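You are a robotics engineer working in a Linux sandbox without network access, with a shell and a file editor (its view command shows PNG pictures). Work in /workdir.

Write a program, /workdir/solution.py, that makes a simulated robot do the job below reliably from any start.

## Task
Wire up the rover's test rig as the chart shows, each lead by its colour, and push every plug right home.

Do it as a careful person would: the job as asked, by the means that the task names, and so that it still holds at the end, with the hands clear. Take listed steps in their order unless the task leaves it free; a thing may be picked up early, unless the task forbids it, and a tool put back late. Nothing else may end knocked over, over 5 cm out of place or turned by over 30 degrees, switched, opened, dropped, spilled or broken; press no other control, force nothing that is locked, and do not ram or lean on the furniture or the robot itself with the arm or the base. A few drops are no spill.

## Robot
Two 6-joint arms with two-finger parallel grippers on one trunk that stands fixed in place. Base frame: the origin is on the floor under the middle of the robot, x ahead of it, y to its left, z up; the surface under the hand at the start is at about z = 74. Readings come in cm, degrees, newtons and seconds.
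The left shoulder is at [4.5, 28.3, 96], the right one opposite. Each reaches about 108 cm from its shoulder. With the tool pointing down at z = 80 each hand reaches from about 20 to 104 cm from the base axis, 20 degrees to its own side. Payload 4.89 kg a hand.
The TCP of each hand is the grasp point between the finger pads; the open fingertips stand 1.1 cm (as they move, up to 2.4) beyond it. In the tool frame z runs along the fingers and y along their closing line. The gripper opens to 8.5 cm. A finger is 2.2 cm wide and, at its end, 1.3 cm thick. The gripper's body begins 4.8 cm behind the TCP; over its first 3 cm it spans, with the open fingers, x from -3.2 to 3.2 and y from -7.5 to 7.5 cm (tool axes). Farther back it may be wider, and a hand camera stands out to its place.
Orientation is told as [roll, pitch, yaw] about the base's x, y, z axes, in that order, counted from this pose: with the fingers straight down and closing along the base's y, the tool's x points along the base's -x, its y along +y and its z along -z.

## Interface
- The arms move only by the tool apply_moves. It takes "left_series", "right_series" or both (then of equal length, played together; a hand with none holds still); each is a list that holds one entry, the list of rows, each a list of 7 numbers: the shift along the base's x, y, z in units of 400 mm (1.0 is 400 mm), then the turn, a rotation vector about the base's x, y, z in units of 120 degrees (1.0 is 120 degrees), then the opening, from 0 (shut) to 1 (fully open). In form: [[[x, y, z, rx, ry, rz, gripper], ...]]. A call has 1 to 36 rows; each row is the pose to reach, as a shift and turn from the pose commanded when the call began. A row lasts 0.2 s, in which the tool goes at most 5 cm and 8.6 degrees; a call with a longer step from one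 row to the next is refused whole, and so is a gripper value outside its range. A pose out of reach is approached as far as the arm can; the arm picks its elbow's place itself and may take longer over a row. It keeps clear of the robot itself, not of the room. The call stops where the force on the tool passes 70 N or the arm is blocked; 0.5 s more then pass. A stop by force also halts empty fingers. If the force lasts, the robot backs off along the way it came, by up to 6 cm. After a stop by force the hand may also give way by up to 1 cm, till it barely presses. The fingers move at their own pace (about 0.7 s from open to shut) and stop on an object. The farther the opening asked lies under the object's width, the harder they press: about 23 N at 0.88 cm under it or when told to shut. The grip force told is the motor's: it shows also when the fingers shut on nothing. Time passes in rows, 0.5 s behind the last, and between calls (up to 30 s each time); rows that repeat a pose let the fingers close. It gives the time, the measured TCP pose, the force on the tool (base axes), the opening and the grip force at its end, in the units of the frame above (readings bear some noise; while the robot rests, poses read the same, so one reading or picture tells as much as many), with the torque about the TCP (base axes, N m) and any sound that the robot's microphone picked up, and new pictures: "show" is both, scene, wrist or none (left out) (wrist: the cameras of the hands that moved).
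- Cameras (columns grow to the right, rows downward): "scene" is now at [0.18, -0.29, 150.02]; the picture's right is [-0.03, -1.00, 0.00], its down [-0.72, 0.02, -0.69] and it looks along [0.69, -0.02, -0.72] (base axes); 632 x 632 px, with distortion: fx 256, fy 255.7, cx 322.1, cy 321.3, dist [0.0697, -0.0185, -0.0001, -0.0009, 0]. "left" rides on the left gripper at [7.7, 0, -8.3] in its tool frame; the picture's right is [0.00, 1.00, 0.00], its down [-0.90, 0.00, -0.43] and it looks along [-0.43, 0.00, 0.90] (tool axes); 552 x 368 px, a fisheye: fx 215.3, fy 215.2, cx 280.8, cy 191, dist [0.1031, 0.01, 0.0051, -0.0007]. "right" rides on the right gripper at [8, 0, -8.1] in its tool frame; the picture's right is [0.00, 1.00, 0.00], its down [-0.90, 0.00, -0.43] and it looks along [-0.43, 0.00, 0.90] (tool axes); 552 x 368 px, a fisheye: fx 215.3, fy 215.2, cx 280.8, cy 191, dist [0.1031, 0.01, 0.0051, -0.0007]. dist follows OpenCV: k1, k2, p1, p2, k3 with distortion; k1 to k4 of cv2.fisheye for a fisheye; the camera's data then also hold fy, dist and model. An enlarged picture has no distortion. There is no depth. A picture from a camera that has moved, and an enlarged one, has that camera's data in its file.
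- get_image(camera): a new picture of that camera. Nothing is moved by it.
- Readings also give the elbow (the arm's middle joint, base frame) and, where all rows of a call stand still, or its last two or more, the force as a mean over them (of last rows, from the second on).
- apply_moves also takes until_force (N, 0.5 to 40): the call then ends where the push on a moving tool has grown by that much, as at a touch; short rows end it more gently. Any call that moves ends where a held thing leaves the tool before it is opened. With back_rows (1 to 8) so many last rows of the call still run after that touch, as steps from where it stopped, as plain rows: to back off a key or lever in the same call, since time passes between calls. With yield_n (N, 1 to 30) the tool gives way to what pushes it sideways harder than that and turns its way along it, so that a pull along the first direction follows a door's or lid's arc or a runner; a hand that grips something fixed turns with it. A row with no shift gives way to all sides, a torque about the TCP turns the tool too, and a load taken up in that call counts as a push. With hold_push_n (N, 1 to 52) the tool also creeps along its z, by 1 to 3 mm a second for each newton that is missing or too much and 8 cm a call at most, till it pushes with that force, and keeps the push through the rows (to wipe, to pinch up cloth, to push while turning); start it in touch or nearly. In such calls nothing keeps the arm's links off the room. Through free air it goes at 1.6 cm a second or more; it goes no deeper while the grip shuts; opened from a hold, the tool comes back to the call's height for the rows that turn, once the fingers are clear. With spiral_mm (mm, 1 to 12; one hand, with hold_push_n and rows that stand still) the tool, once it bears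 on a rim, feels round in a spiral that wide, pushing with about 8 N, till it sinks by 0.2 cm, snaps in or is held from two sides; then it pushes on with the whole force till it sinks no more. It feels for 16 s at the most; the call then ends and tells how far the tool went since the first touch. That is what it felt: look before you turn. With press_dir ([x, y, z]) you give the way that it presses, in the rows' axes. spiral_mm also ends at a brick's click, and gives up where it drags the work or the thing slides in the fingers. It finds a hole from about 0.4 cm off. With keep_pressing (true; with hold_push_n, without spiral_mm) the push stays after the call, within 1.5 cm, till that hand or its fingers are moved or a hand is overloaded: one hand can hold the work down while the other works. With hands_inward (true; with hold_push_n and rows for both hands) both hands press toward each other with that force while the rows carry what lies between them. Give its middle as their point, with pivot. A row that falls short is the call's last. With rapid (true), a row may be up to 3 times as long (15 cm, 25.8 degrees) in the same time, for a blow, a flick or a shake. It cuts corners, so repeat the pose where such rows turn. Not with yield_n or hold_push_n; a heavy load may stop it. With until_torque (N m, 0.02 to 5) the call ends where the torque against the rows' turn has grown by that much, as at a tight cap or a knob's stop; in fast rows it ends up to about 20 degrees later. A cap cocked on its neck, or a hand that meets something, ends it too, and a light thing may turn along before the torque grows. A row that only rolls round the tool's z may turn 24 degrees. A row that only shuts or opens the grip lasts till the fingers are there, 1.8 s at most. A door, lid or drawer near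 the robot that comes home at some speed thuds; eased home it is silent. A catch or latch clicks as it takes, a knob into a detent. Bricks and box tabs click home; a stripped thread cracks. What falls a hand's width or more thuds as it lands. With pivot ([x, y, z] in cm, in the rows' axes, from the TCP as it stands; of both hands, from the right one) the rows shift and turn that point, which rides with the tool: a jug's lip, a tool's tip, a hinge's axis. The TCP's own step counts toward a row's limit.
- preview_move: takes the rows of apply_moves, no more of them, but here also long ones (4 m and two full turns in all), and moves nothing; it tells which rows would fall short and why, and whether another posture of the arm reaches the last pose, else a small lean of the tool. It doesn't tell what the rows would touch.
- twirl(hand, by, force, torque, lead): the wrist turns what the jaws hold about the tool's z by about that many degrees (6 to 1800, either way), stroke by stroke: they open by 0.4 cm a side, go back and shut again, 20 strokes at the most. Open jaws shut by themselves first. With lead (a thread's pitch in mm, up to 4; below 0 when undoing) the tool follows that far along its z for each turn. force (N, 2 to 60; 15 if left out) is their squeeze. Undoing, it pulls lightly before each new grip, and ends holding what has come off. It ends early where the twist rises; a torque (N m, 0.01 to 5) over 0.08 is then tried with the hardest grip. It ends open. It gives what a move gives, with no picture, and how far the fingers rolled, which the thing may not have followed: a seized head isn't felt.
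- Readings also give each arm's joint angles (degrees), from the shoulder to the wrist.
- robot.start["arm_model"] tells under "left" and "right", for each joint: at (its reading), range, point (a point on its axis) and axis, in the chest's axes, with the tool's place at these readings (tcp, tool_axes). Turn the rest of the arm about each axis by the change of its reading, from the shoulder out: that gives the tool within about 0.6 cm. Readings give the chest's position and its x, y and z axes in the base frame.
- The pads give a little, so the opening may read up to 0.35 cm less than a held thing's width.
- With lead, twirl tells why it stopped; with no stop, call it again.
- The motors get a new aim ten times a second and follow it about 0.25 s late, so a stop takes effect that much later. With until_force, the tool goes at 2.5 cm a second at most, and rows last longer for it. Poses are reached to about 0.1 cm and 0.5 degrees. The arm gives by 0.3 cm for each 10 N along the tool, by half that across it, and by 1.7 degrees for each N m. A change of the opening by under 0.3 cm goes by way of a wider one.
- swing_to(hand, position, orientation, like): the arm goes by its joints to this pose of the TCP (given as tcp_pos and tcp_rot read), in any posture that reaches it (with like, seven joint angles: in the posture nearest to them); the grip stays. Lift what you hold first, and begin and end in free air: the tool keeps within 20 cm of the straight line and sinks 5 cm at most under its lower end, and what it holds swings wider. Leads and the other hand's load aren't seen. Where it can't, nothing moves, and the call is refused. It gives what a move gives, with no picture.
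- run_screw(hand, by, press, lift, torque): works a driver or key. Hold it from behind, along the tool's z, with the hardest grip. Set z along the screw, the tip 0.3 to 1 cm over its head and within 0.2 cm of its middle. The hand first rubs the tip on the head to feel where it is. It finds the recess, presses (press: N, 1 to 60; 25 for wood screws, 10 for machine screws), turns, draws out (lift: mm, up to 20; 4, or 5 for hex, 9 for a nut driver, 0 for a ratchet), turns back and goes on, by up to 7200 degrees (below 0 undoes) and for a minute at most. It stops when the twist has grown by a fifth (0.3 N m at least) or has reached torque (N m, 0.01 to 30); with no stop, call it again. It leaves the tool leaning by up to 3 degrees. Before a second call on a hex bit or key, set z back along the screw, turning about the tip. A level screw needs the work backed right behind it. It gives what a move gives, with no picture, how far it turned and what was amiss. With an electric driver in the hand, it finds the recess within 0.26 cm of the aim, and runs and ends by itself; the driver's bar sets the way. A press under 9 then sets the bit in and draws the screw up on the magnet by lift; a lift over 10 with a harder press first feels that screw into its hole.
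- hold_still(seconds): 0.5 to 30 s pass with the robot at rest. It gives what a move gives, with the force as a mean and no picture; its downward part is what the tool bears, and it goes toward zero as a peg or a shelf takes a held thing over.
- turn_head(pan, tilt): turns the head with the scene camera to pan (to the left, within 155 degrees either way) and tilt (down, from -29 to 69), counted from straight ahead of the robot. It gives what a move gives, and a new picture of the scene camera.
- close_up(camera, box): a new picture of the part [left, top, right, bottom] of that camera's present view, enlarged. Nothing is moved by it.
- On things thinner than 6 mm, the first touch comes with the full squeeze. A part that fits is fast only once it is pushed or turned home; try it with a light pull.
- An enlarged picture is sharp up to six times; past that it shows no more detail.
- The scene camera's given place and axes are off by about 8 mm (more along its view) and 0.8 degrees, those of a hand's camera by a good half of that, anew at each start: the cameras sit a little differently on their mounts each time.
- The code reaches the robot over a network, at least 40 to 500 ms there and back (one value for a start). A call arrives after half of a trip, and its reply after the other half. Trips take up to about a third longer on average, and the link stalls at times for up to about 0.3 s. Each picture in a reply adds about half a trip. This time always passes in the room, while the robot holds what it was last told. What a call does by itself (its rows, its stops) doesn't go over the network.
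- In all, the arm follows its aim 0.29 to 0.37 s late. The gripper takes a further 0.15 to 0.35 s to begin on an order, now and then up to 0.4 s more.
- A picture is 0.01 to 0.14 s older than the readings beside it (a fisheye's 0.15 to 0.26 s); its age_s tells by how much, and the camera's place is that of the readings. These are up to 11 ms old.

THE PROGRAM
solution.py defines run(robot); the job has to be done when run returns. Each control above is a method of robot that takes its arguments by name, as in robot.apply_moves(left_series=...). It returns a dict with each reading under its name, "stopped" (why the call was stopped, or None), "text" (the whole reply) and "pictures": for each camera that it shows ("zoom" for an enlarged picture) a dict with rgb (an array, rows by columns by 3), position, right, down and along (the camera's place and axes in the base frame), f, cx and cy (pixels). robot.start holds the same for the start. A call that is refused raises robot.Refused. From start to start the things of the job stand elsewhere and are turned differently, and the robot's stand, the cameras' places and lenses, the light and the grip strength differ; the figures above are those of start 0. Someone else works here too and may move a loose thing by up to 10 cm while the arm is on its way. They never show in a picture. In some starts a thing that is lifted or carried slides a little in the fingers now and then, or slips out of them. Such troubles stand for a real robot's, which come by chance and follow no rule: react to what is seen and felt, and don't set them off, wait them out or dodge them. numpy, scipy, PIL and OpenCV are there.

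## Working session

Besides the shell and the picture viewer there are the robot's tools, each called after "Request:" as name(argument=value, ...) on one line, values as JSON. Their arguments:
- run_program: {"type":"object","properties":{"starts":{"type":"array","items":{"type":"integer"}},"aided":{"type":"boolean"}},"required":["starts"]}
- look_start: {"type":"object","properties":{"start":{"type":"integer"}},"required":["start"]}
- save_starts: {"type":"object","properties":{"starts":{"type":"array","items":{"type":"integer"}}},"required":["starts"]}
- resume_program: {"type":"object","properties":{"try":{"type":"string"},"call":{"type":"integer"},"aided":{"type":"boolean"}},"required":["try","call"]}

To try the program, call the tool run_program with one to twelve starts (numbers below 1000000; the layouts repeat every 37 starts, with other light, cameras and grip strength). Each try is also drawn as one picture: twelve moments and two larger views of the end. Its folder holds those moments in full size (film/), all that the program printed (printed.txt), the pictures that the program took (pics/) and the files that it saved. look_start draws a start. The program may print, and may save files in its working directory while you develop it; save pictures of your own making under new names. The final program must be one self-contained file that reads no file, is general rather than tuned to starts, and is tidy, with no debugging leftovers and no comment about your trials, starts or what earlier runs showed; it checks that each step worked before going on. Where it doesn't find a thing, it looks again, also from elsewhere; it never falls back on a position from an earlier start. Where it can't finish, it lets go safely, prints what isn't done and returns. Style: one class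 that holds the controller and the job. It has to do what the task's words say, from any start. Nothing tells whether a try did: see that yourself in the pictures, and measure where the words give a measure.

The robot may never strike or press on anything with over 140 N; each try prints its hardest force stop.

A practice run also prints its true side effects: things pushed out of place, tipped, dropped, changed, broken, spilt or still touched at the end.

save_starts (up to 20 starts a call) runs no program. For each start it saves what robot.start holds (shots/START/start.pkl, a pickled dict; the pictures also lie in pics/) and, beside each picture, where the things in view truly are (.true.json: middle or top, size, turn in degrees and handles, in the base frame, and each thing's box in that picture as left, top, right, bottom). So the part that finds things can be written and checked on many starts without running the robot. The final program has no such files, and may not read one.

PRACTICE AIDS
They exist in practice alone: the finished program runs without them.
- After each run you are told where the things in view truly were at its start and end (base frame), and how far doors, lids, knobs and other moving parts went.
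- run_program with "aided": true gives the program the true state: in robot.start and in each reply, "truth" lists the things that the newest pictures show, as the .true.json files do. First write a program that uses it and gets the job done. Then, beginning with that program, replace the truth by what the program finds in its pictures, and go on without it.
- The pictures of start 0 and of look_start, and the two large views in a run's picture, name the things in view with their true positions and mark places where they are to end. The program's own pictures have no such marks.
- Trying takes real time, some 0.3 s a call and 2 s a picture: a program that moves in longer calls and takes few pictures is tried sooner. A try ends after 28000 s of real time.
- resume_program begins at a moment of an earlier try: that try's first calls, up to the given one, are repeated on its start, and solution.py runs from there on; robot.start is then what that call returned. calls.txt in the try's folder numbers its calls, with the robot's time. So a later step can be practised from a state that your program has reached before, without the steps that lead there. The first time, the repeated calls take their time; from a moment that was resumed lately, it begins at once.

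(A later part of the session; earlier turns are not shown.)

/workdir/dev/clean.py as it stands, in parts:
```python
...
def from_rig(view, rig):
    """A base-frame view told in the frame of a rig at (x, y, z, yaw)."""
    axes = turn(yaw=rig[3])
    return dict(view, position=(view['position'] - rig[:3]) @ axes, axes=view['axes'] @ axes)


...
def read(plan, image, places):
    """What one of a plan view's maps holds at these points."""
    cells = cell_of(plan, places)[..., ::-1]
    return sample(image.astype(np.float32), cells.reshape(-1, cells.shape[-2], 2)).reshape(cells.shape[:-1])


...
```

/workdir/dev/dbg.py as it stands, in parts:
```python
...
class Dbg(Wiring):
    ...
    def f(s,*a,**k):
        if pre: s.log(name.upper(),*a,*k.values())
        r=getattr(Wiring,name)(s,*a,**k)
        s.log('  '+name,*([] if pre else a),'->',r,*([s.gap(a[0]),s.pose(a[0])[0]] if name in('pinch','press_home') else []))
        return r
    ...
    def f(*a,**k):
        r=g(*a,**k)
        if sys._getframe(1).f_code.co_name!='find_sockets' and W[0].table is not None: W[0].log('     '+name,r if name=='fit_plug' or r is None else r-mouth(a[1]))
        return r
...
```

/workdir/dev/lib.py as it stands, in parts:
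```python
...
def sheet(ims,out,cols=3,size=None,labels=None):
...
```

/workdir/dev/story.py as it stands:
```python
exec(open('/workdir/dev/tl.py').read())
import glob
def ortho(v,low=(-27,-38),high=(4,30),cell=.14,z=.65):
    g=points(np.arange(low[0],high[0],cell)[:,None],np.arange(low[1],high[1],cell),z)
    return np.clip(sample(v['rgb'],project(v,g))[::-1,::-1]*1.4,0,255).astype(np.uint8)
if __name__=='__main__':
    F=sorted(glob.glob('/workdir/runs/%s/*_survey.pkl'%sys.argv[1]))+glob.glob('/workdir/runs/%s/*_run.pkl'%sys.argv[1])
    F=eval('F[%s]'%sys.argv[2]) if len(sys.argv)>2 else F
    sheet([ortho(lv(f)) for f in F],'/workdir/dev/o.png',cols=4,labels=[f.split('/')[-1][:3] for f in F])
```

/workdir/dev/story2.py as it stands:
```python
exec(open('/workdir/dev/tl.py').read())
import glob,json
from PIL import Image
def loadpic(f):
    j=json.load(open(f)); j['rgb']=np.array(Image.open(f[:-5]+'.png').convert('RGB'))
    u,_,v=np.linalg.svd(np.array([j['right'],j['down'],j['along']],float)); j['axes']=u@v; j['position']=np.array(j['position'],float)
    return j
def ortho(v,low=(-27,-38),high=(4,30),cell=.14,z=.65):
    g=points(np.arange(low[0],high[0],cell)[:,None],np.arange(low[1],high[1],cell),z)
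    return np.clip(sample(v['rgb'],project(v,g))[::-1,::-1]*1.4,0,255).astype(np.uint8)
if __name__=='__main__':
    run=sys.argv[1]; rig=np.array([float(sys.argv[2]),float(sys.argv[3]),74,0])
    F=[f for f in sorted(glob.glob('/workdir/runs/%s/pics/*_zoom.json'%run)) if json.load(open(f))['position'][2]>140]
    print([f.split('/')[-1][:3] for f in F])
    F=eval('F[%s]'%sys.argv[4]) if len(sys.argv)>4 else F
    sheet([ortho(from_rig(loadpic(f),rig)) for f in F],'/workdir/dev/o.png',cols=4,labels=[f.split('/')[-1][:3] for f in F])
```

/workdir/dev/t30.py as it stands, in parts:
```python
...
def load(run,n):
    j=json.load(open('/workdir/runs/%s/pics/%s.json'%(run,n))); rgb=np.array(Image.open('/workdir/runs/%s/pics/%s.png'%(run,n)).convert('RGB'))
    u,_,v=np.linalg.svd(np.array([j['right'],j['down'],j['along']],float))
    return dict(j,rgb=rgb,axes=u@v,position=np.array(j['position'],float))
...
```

```bash
cd /workdir/dev; grep -c SHED ../runs/034_*/log.txt; grep -h -A7 SHED ../runs/034_*/log.txt | cut -c1-170 | head -40; python3 acts.py 034_start290 | cut -c1-230 | head -40; python3 story.py 034_start290
```

```text
../runs/034_start105/log.txt:0
../runs/034_start142/log.txt:1
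../runs/034_start179/log.txt:0
../runs/034_start216/log.txt:0
../runs/034_start253/log.txt:0
../runs/034_start290/log.txt:0
../runs/034_start31/log.txt:0
../runs/034_start68/log.txt:0
 621 c275 SHED_CABLE left 7 y[-12.97 -15.41] y-35 s0.91
 626 c279    pic 43 shed_cable
 626 c279      fit_plug fit0.91 [ 0.09  0.15  0.   -0.   -0.    1.21]
 632 c283   pinch left [-12.81 -15.34   0.65] R[  0.   -7.  -34.2] 0.48 -> True 1.79 [-13.09 -15.19   2.98]
 632 c283   shed_cable -> True
 632 c284    pic 44 grasp
 632 c284      fit_plug fit0.93 [ 0.02  0.06 -0.    0.    0.    0.  ]
 632 c284      fit_plug fit0.93 [ 0.09  0.05 -0.08 -0.   -0.42 -0.  ]
1 DRAW_BACK CAMERA unit hov{} grip [-0.12 0. 0. ] -3.36 2.06 TOW pT0.28 tow=None
4 DRAW_BACK CAM hov{} grip [-0.12 -0. 0. ] -3.08 2.57 TOW pT0.28 tow=None
7 (GPS unit) w[-10. 8.5] y-3 s0.77 {risk:0.00 room:1.39} hov{} grip [-0.12 0. 0. ] -2.50 1.41 pT1.82 <F8.70 STOP> HOME
11 (GPS) w[-10.12 3.25] y-3 s0.81 {risk:0.00 room:0.70} hov{} grip [-0.12 0. 0. ] -1.02 0.71 pT1.82 HOME
15 (DRIVER unit) g[-11.25 -7. ] y-42 s0.78 {risk:0.18 room:2.61} hov{} grip [-0.12 0. 0. ] -42.30 2.56 pT1.80 HOME
19 (DRIVE) g[-1.38 -1.25] y-69 s0.61 {risk:0.00 room:-2.80} hov{} hem grip [-0.9 -0. 0. ] -41.00 -1.57 way along None TOW pT0.25 tow=None
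22 (DRIVE) g[-7.62 6.5 ] y-12 s0.74 {risk:0.00 room:1.10} hov{white:[0. 4.24]} grip [-0.12 -0. 0. ] -12.00 1.32 way [ 0.5 -0.5 0. ] brush=T pF2.63
25 (DRIVE) g[-7.5 8.25] y3 s0.62 {risk:0.00 room:1.27} hov{white:[2.75 0. ]} grip [-0.12 0. 0. ] 3.00 1.55 way [ 0. -2. 0.] brush=T pT0.00
28 (DRIVE) g[-7. 10.12] y12 s0.64 {risk:0.00 room:0.26} hov{white:[2.84 2.69]} grip [-0.12 -0. 0. ] 12.59 0.28 TOW pT0.33 tow=None
31 (DRIVE) g[-7.75 7.12] y6 s0.77 {risk:0.00 room:1.57} hov{white:[0. 3.45]} grip [-0.12 0. 0. ] 6.01 1.98 way [ 0. -0.75 0. ] brush=T pF2.61
34 UNPLUG GPS pT1.79 <F30 pop> spot [-9. 4.]
35 (DRIVE) g[-12.25 6.75] y3 s0.54 {risk:0.00 room:2.57} hov{white:[2.86 1.91]} grip [-0.12 0. 0. ] 6.00 2.87 way [0. 2.5 0. ] brush=T pT0.05
38 DRAW_BACK GPS hov{} grip [-0.12 -0. 0. ] 4.15 1.66 TOW pT0.28 tow=None
41 (DRIVE) g[-11.5 5.5] y-9 s0.79 {risk:0.00 room:3.11} hov{white:[0. 2.]} grip [-0.12 0. 0. ] -9.19 3.02 TOW pT0.26 tow=None
44 (DRIVE) g[-11.88 3. ] y-9 s0.81 {risk:0.00 room:3.55} hov{white:[0. 2.78]} grip [-0.12 -0. 0. ] -9.26 3.57 way [ 0. -0.75 0. ] brush=T pT1.82 HOME
49 SEARCH white (GPS) w[-4.75 4.25] y15 s0.00 {risk:0.00 room:2.18} hov lost
55 SEARCH white (GPS) w[-2. -0.47] y24 s0.00 {risk:0.00 room:-0.37} hov lost TOW pT0.28 tow=None
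62 (GPS) w[-5. -5.12] y-36 s0.73 {risk:0.00 room:-1.02} hov{green:[0. 5.61]} hem grip [-0.9 0. 0. ] -15.75 -0.66 way along None TOW pT0.31 tow=None
65 (GPS) w[-7.75 -4.25] y-24 s0.71 {risk:0.00 room:1.04} hov{green:[0. 4.92]} grip [-0.12 0. 0. ] -16.87 1.34 way [ 0. -0.25 0. ] brush=T pT1.80 <hold_push_n:17 spiral_mm:5 STOP snap> HOME
71 (RADIO) y[-11.12 -14. ] y-18 s0.79 {risk:0.17 room:2.50} hov{green:[0. 1.23]} grip [-0.12 -0. 0. ] -20.62 2.54 way [0. 0. 0.] brush=T pT1.79 HOME
76 (RADIO unit) y[-13.62 -19.62] y-42 s0.78 {risk:0.00 room:7.00} hov{green:[0. 1.27]} grip [-0.12 0. 0. ] -43.75 6.84 way [0. 0. 0.] brush=T pT1.82 HOME
81 (CAM) b[-11. 17.] y6 s0.67 {risk:0.51 room:3.63} hov{white:[0. 3.25]} grip [-0.12 0. 0. ] 0.20 3.51 way [ 0.25 -0.75 0. ] brush=T pT1.80 HOME
86 (CAMERA unit) b[-10.62 24.38] y39 s0.85 {risk:0.00 room:2.24} hov{} grip [-0.12 -0. 0. ] 40.53 2.21 pT1.80 HOME
90 (POWER) r[-7.75 -29. ] y18 s0.83 {risk:0.21 room:2.11} hov{} grip [-0.12 -0. 0. ] 20.74 2.17 pT1.80 HOME
94 (12 V unit) r[-5.5 -33.88] y-42 s0.79 {risk:0.00 room:1.46} hov{} grip [-0.12 -0. 0. ] -41.26 1.51 pT1.80 HOME
98 pT1.79 <F30 pop> HOME pT1.80 pT1.81 pT1.80 pT1.80 pT1.78 pT1.80 pT1.79 pT1.79 pT1.79
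```

View /workdir/dev/o.png

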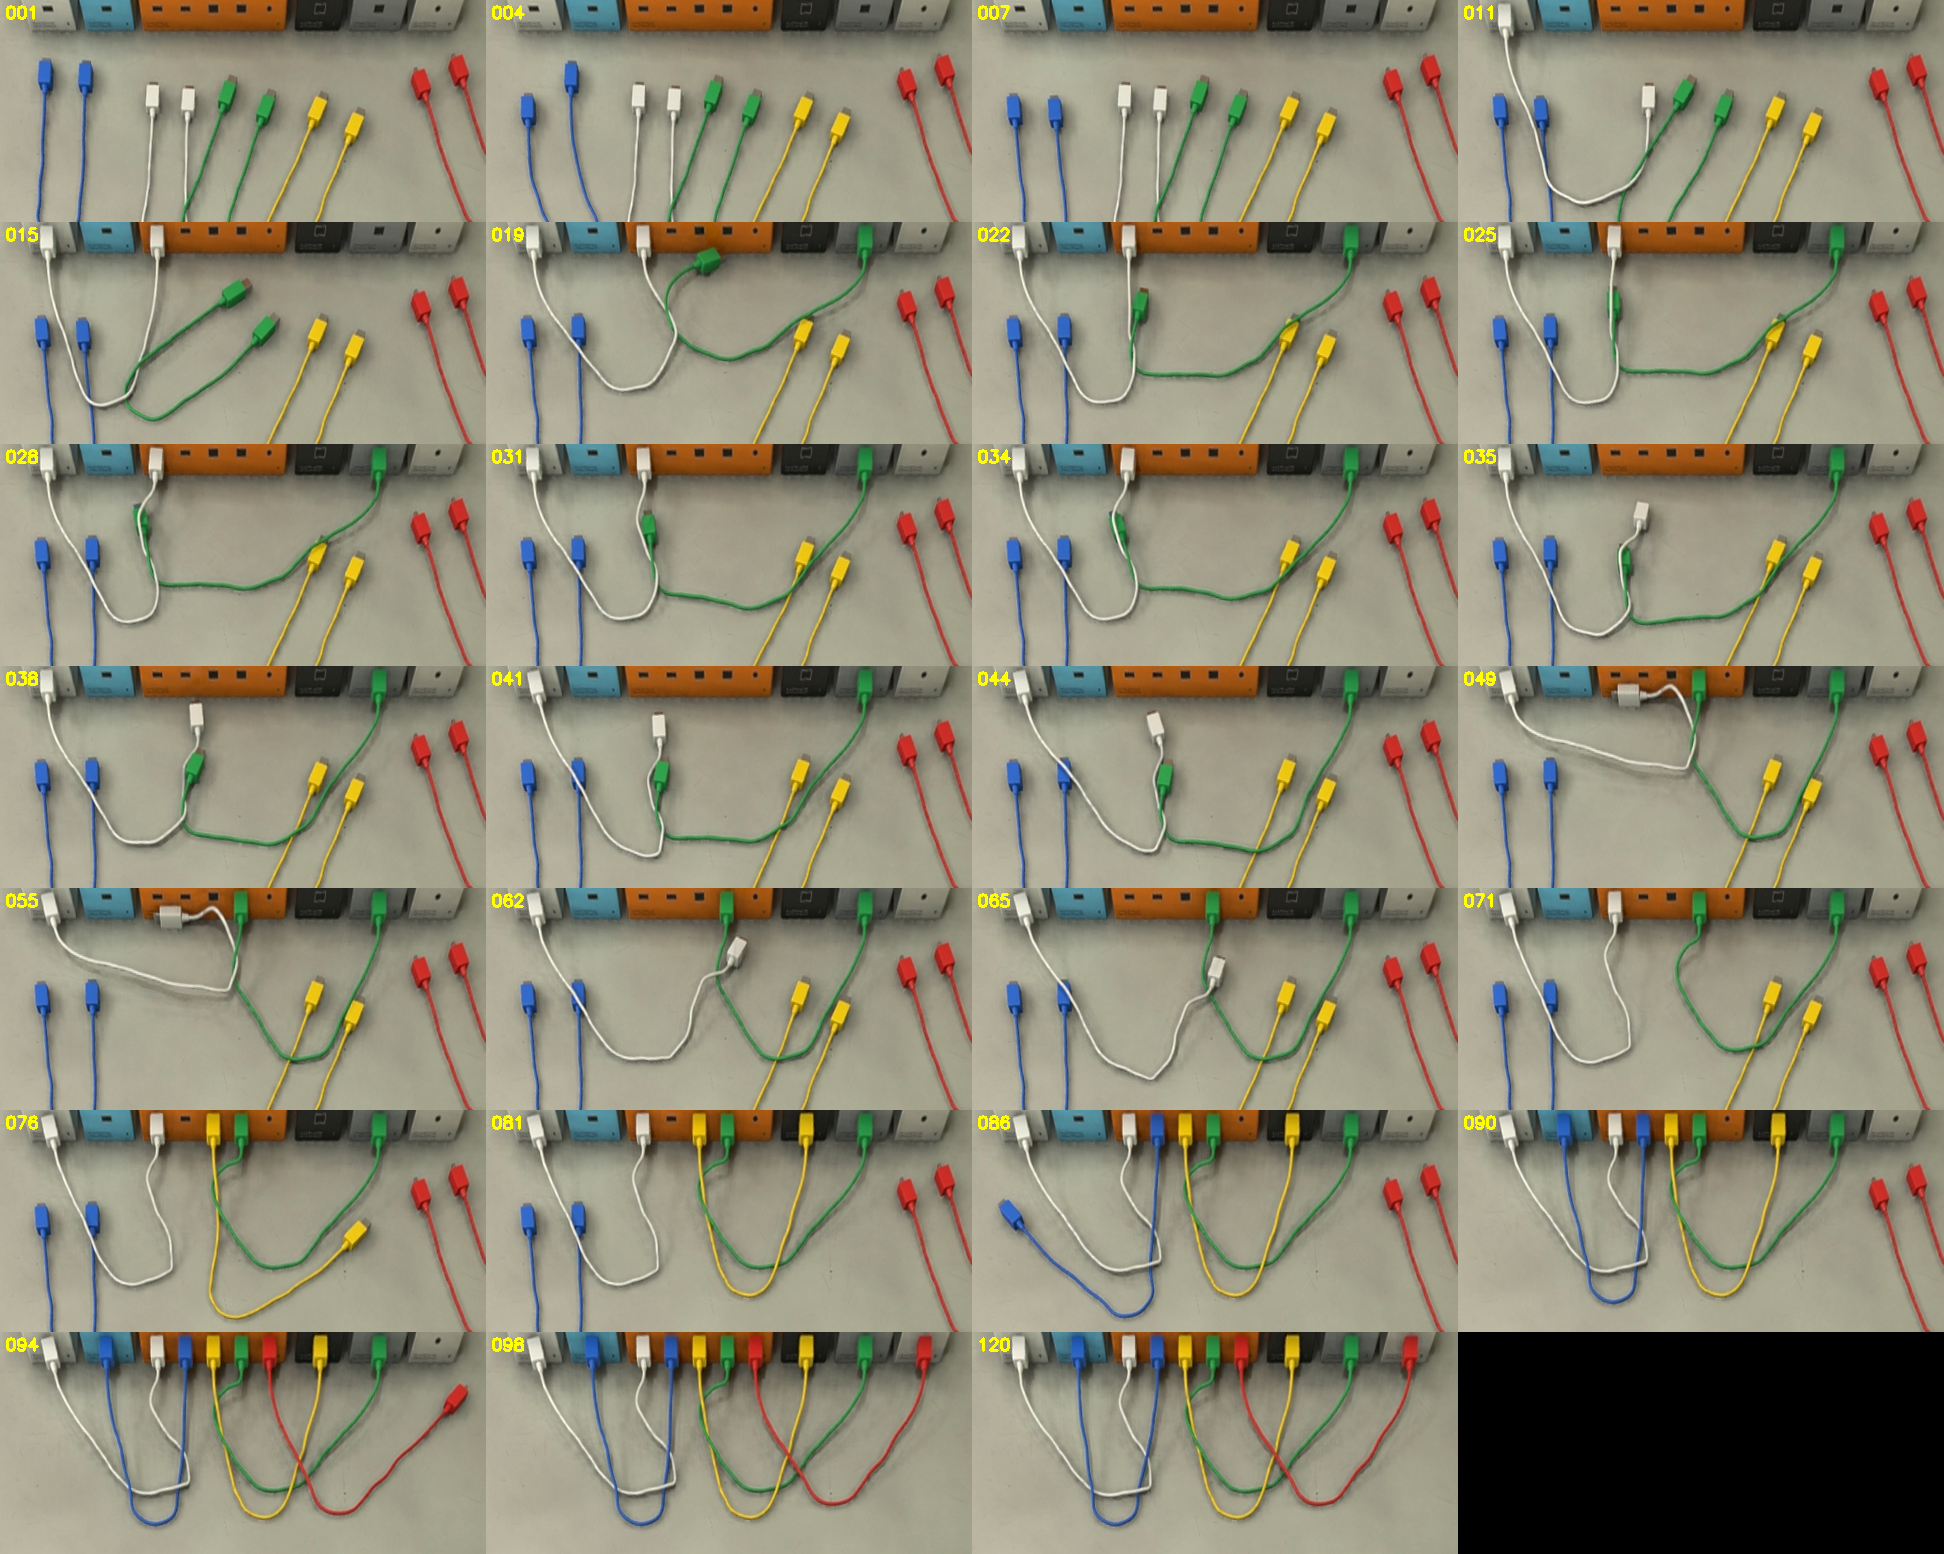

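```bash
cd /workdir/dev; for f in head see job dbg; do cp $f.py ${f}_v12.py; done; cat > story3.py <<'EOF'
exec(open('/workdir/dev/story2.py').read().split("if __name__")[0])
ims=[];lab=[]
for a in sys.argv[1:]:
    run,x,y=a.split(','); rig=np.array([float(x),float(y),74,0])
    F=[f for f in sorted(glob.glob('/workdir/runs/%s/pics/*_zoom.json'%run)) if json.load(open(f))['position'][2]>140][1:]
    ims+=[ortho(from_rig(loadpic(f),rig),cell=.18) for f in F]; lab+=[run[-2:]+':'+f.split('/')[-1][:3] for f in F]
sheet(ims,'/workdir/dev/o.png',cols=5,labels=lab)
EOF
python3 story3.py 031_start23,74.5,11.5 031_start27,79.5,-8.5 031_start20,79.5,6.5
```

```text
(no output)
```

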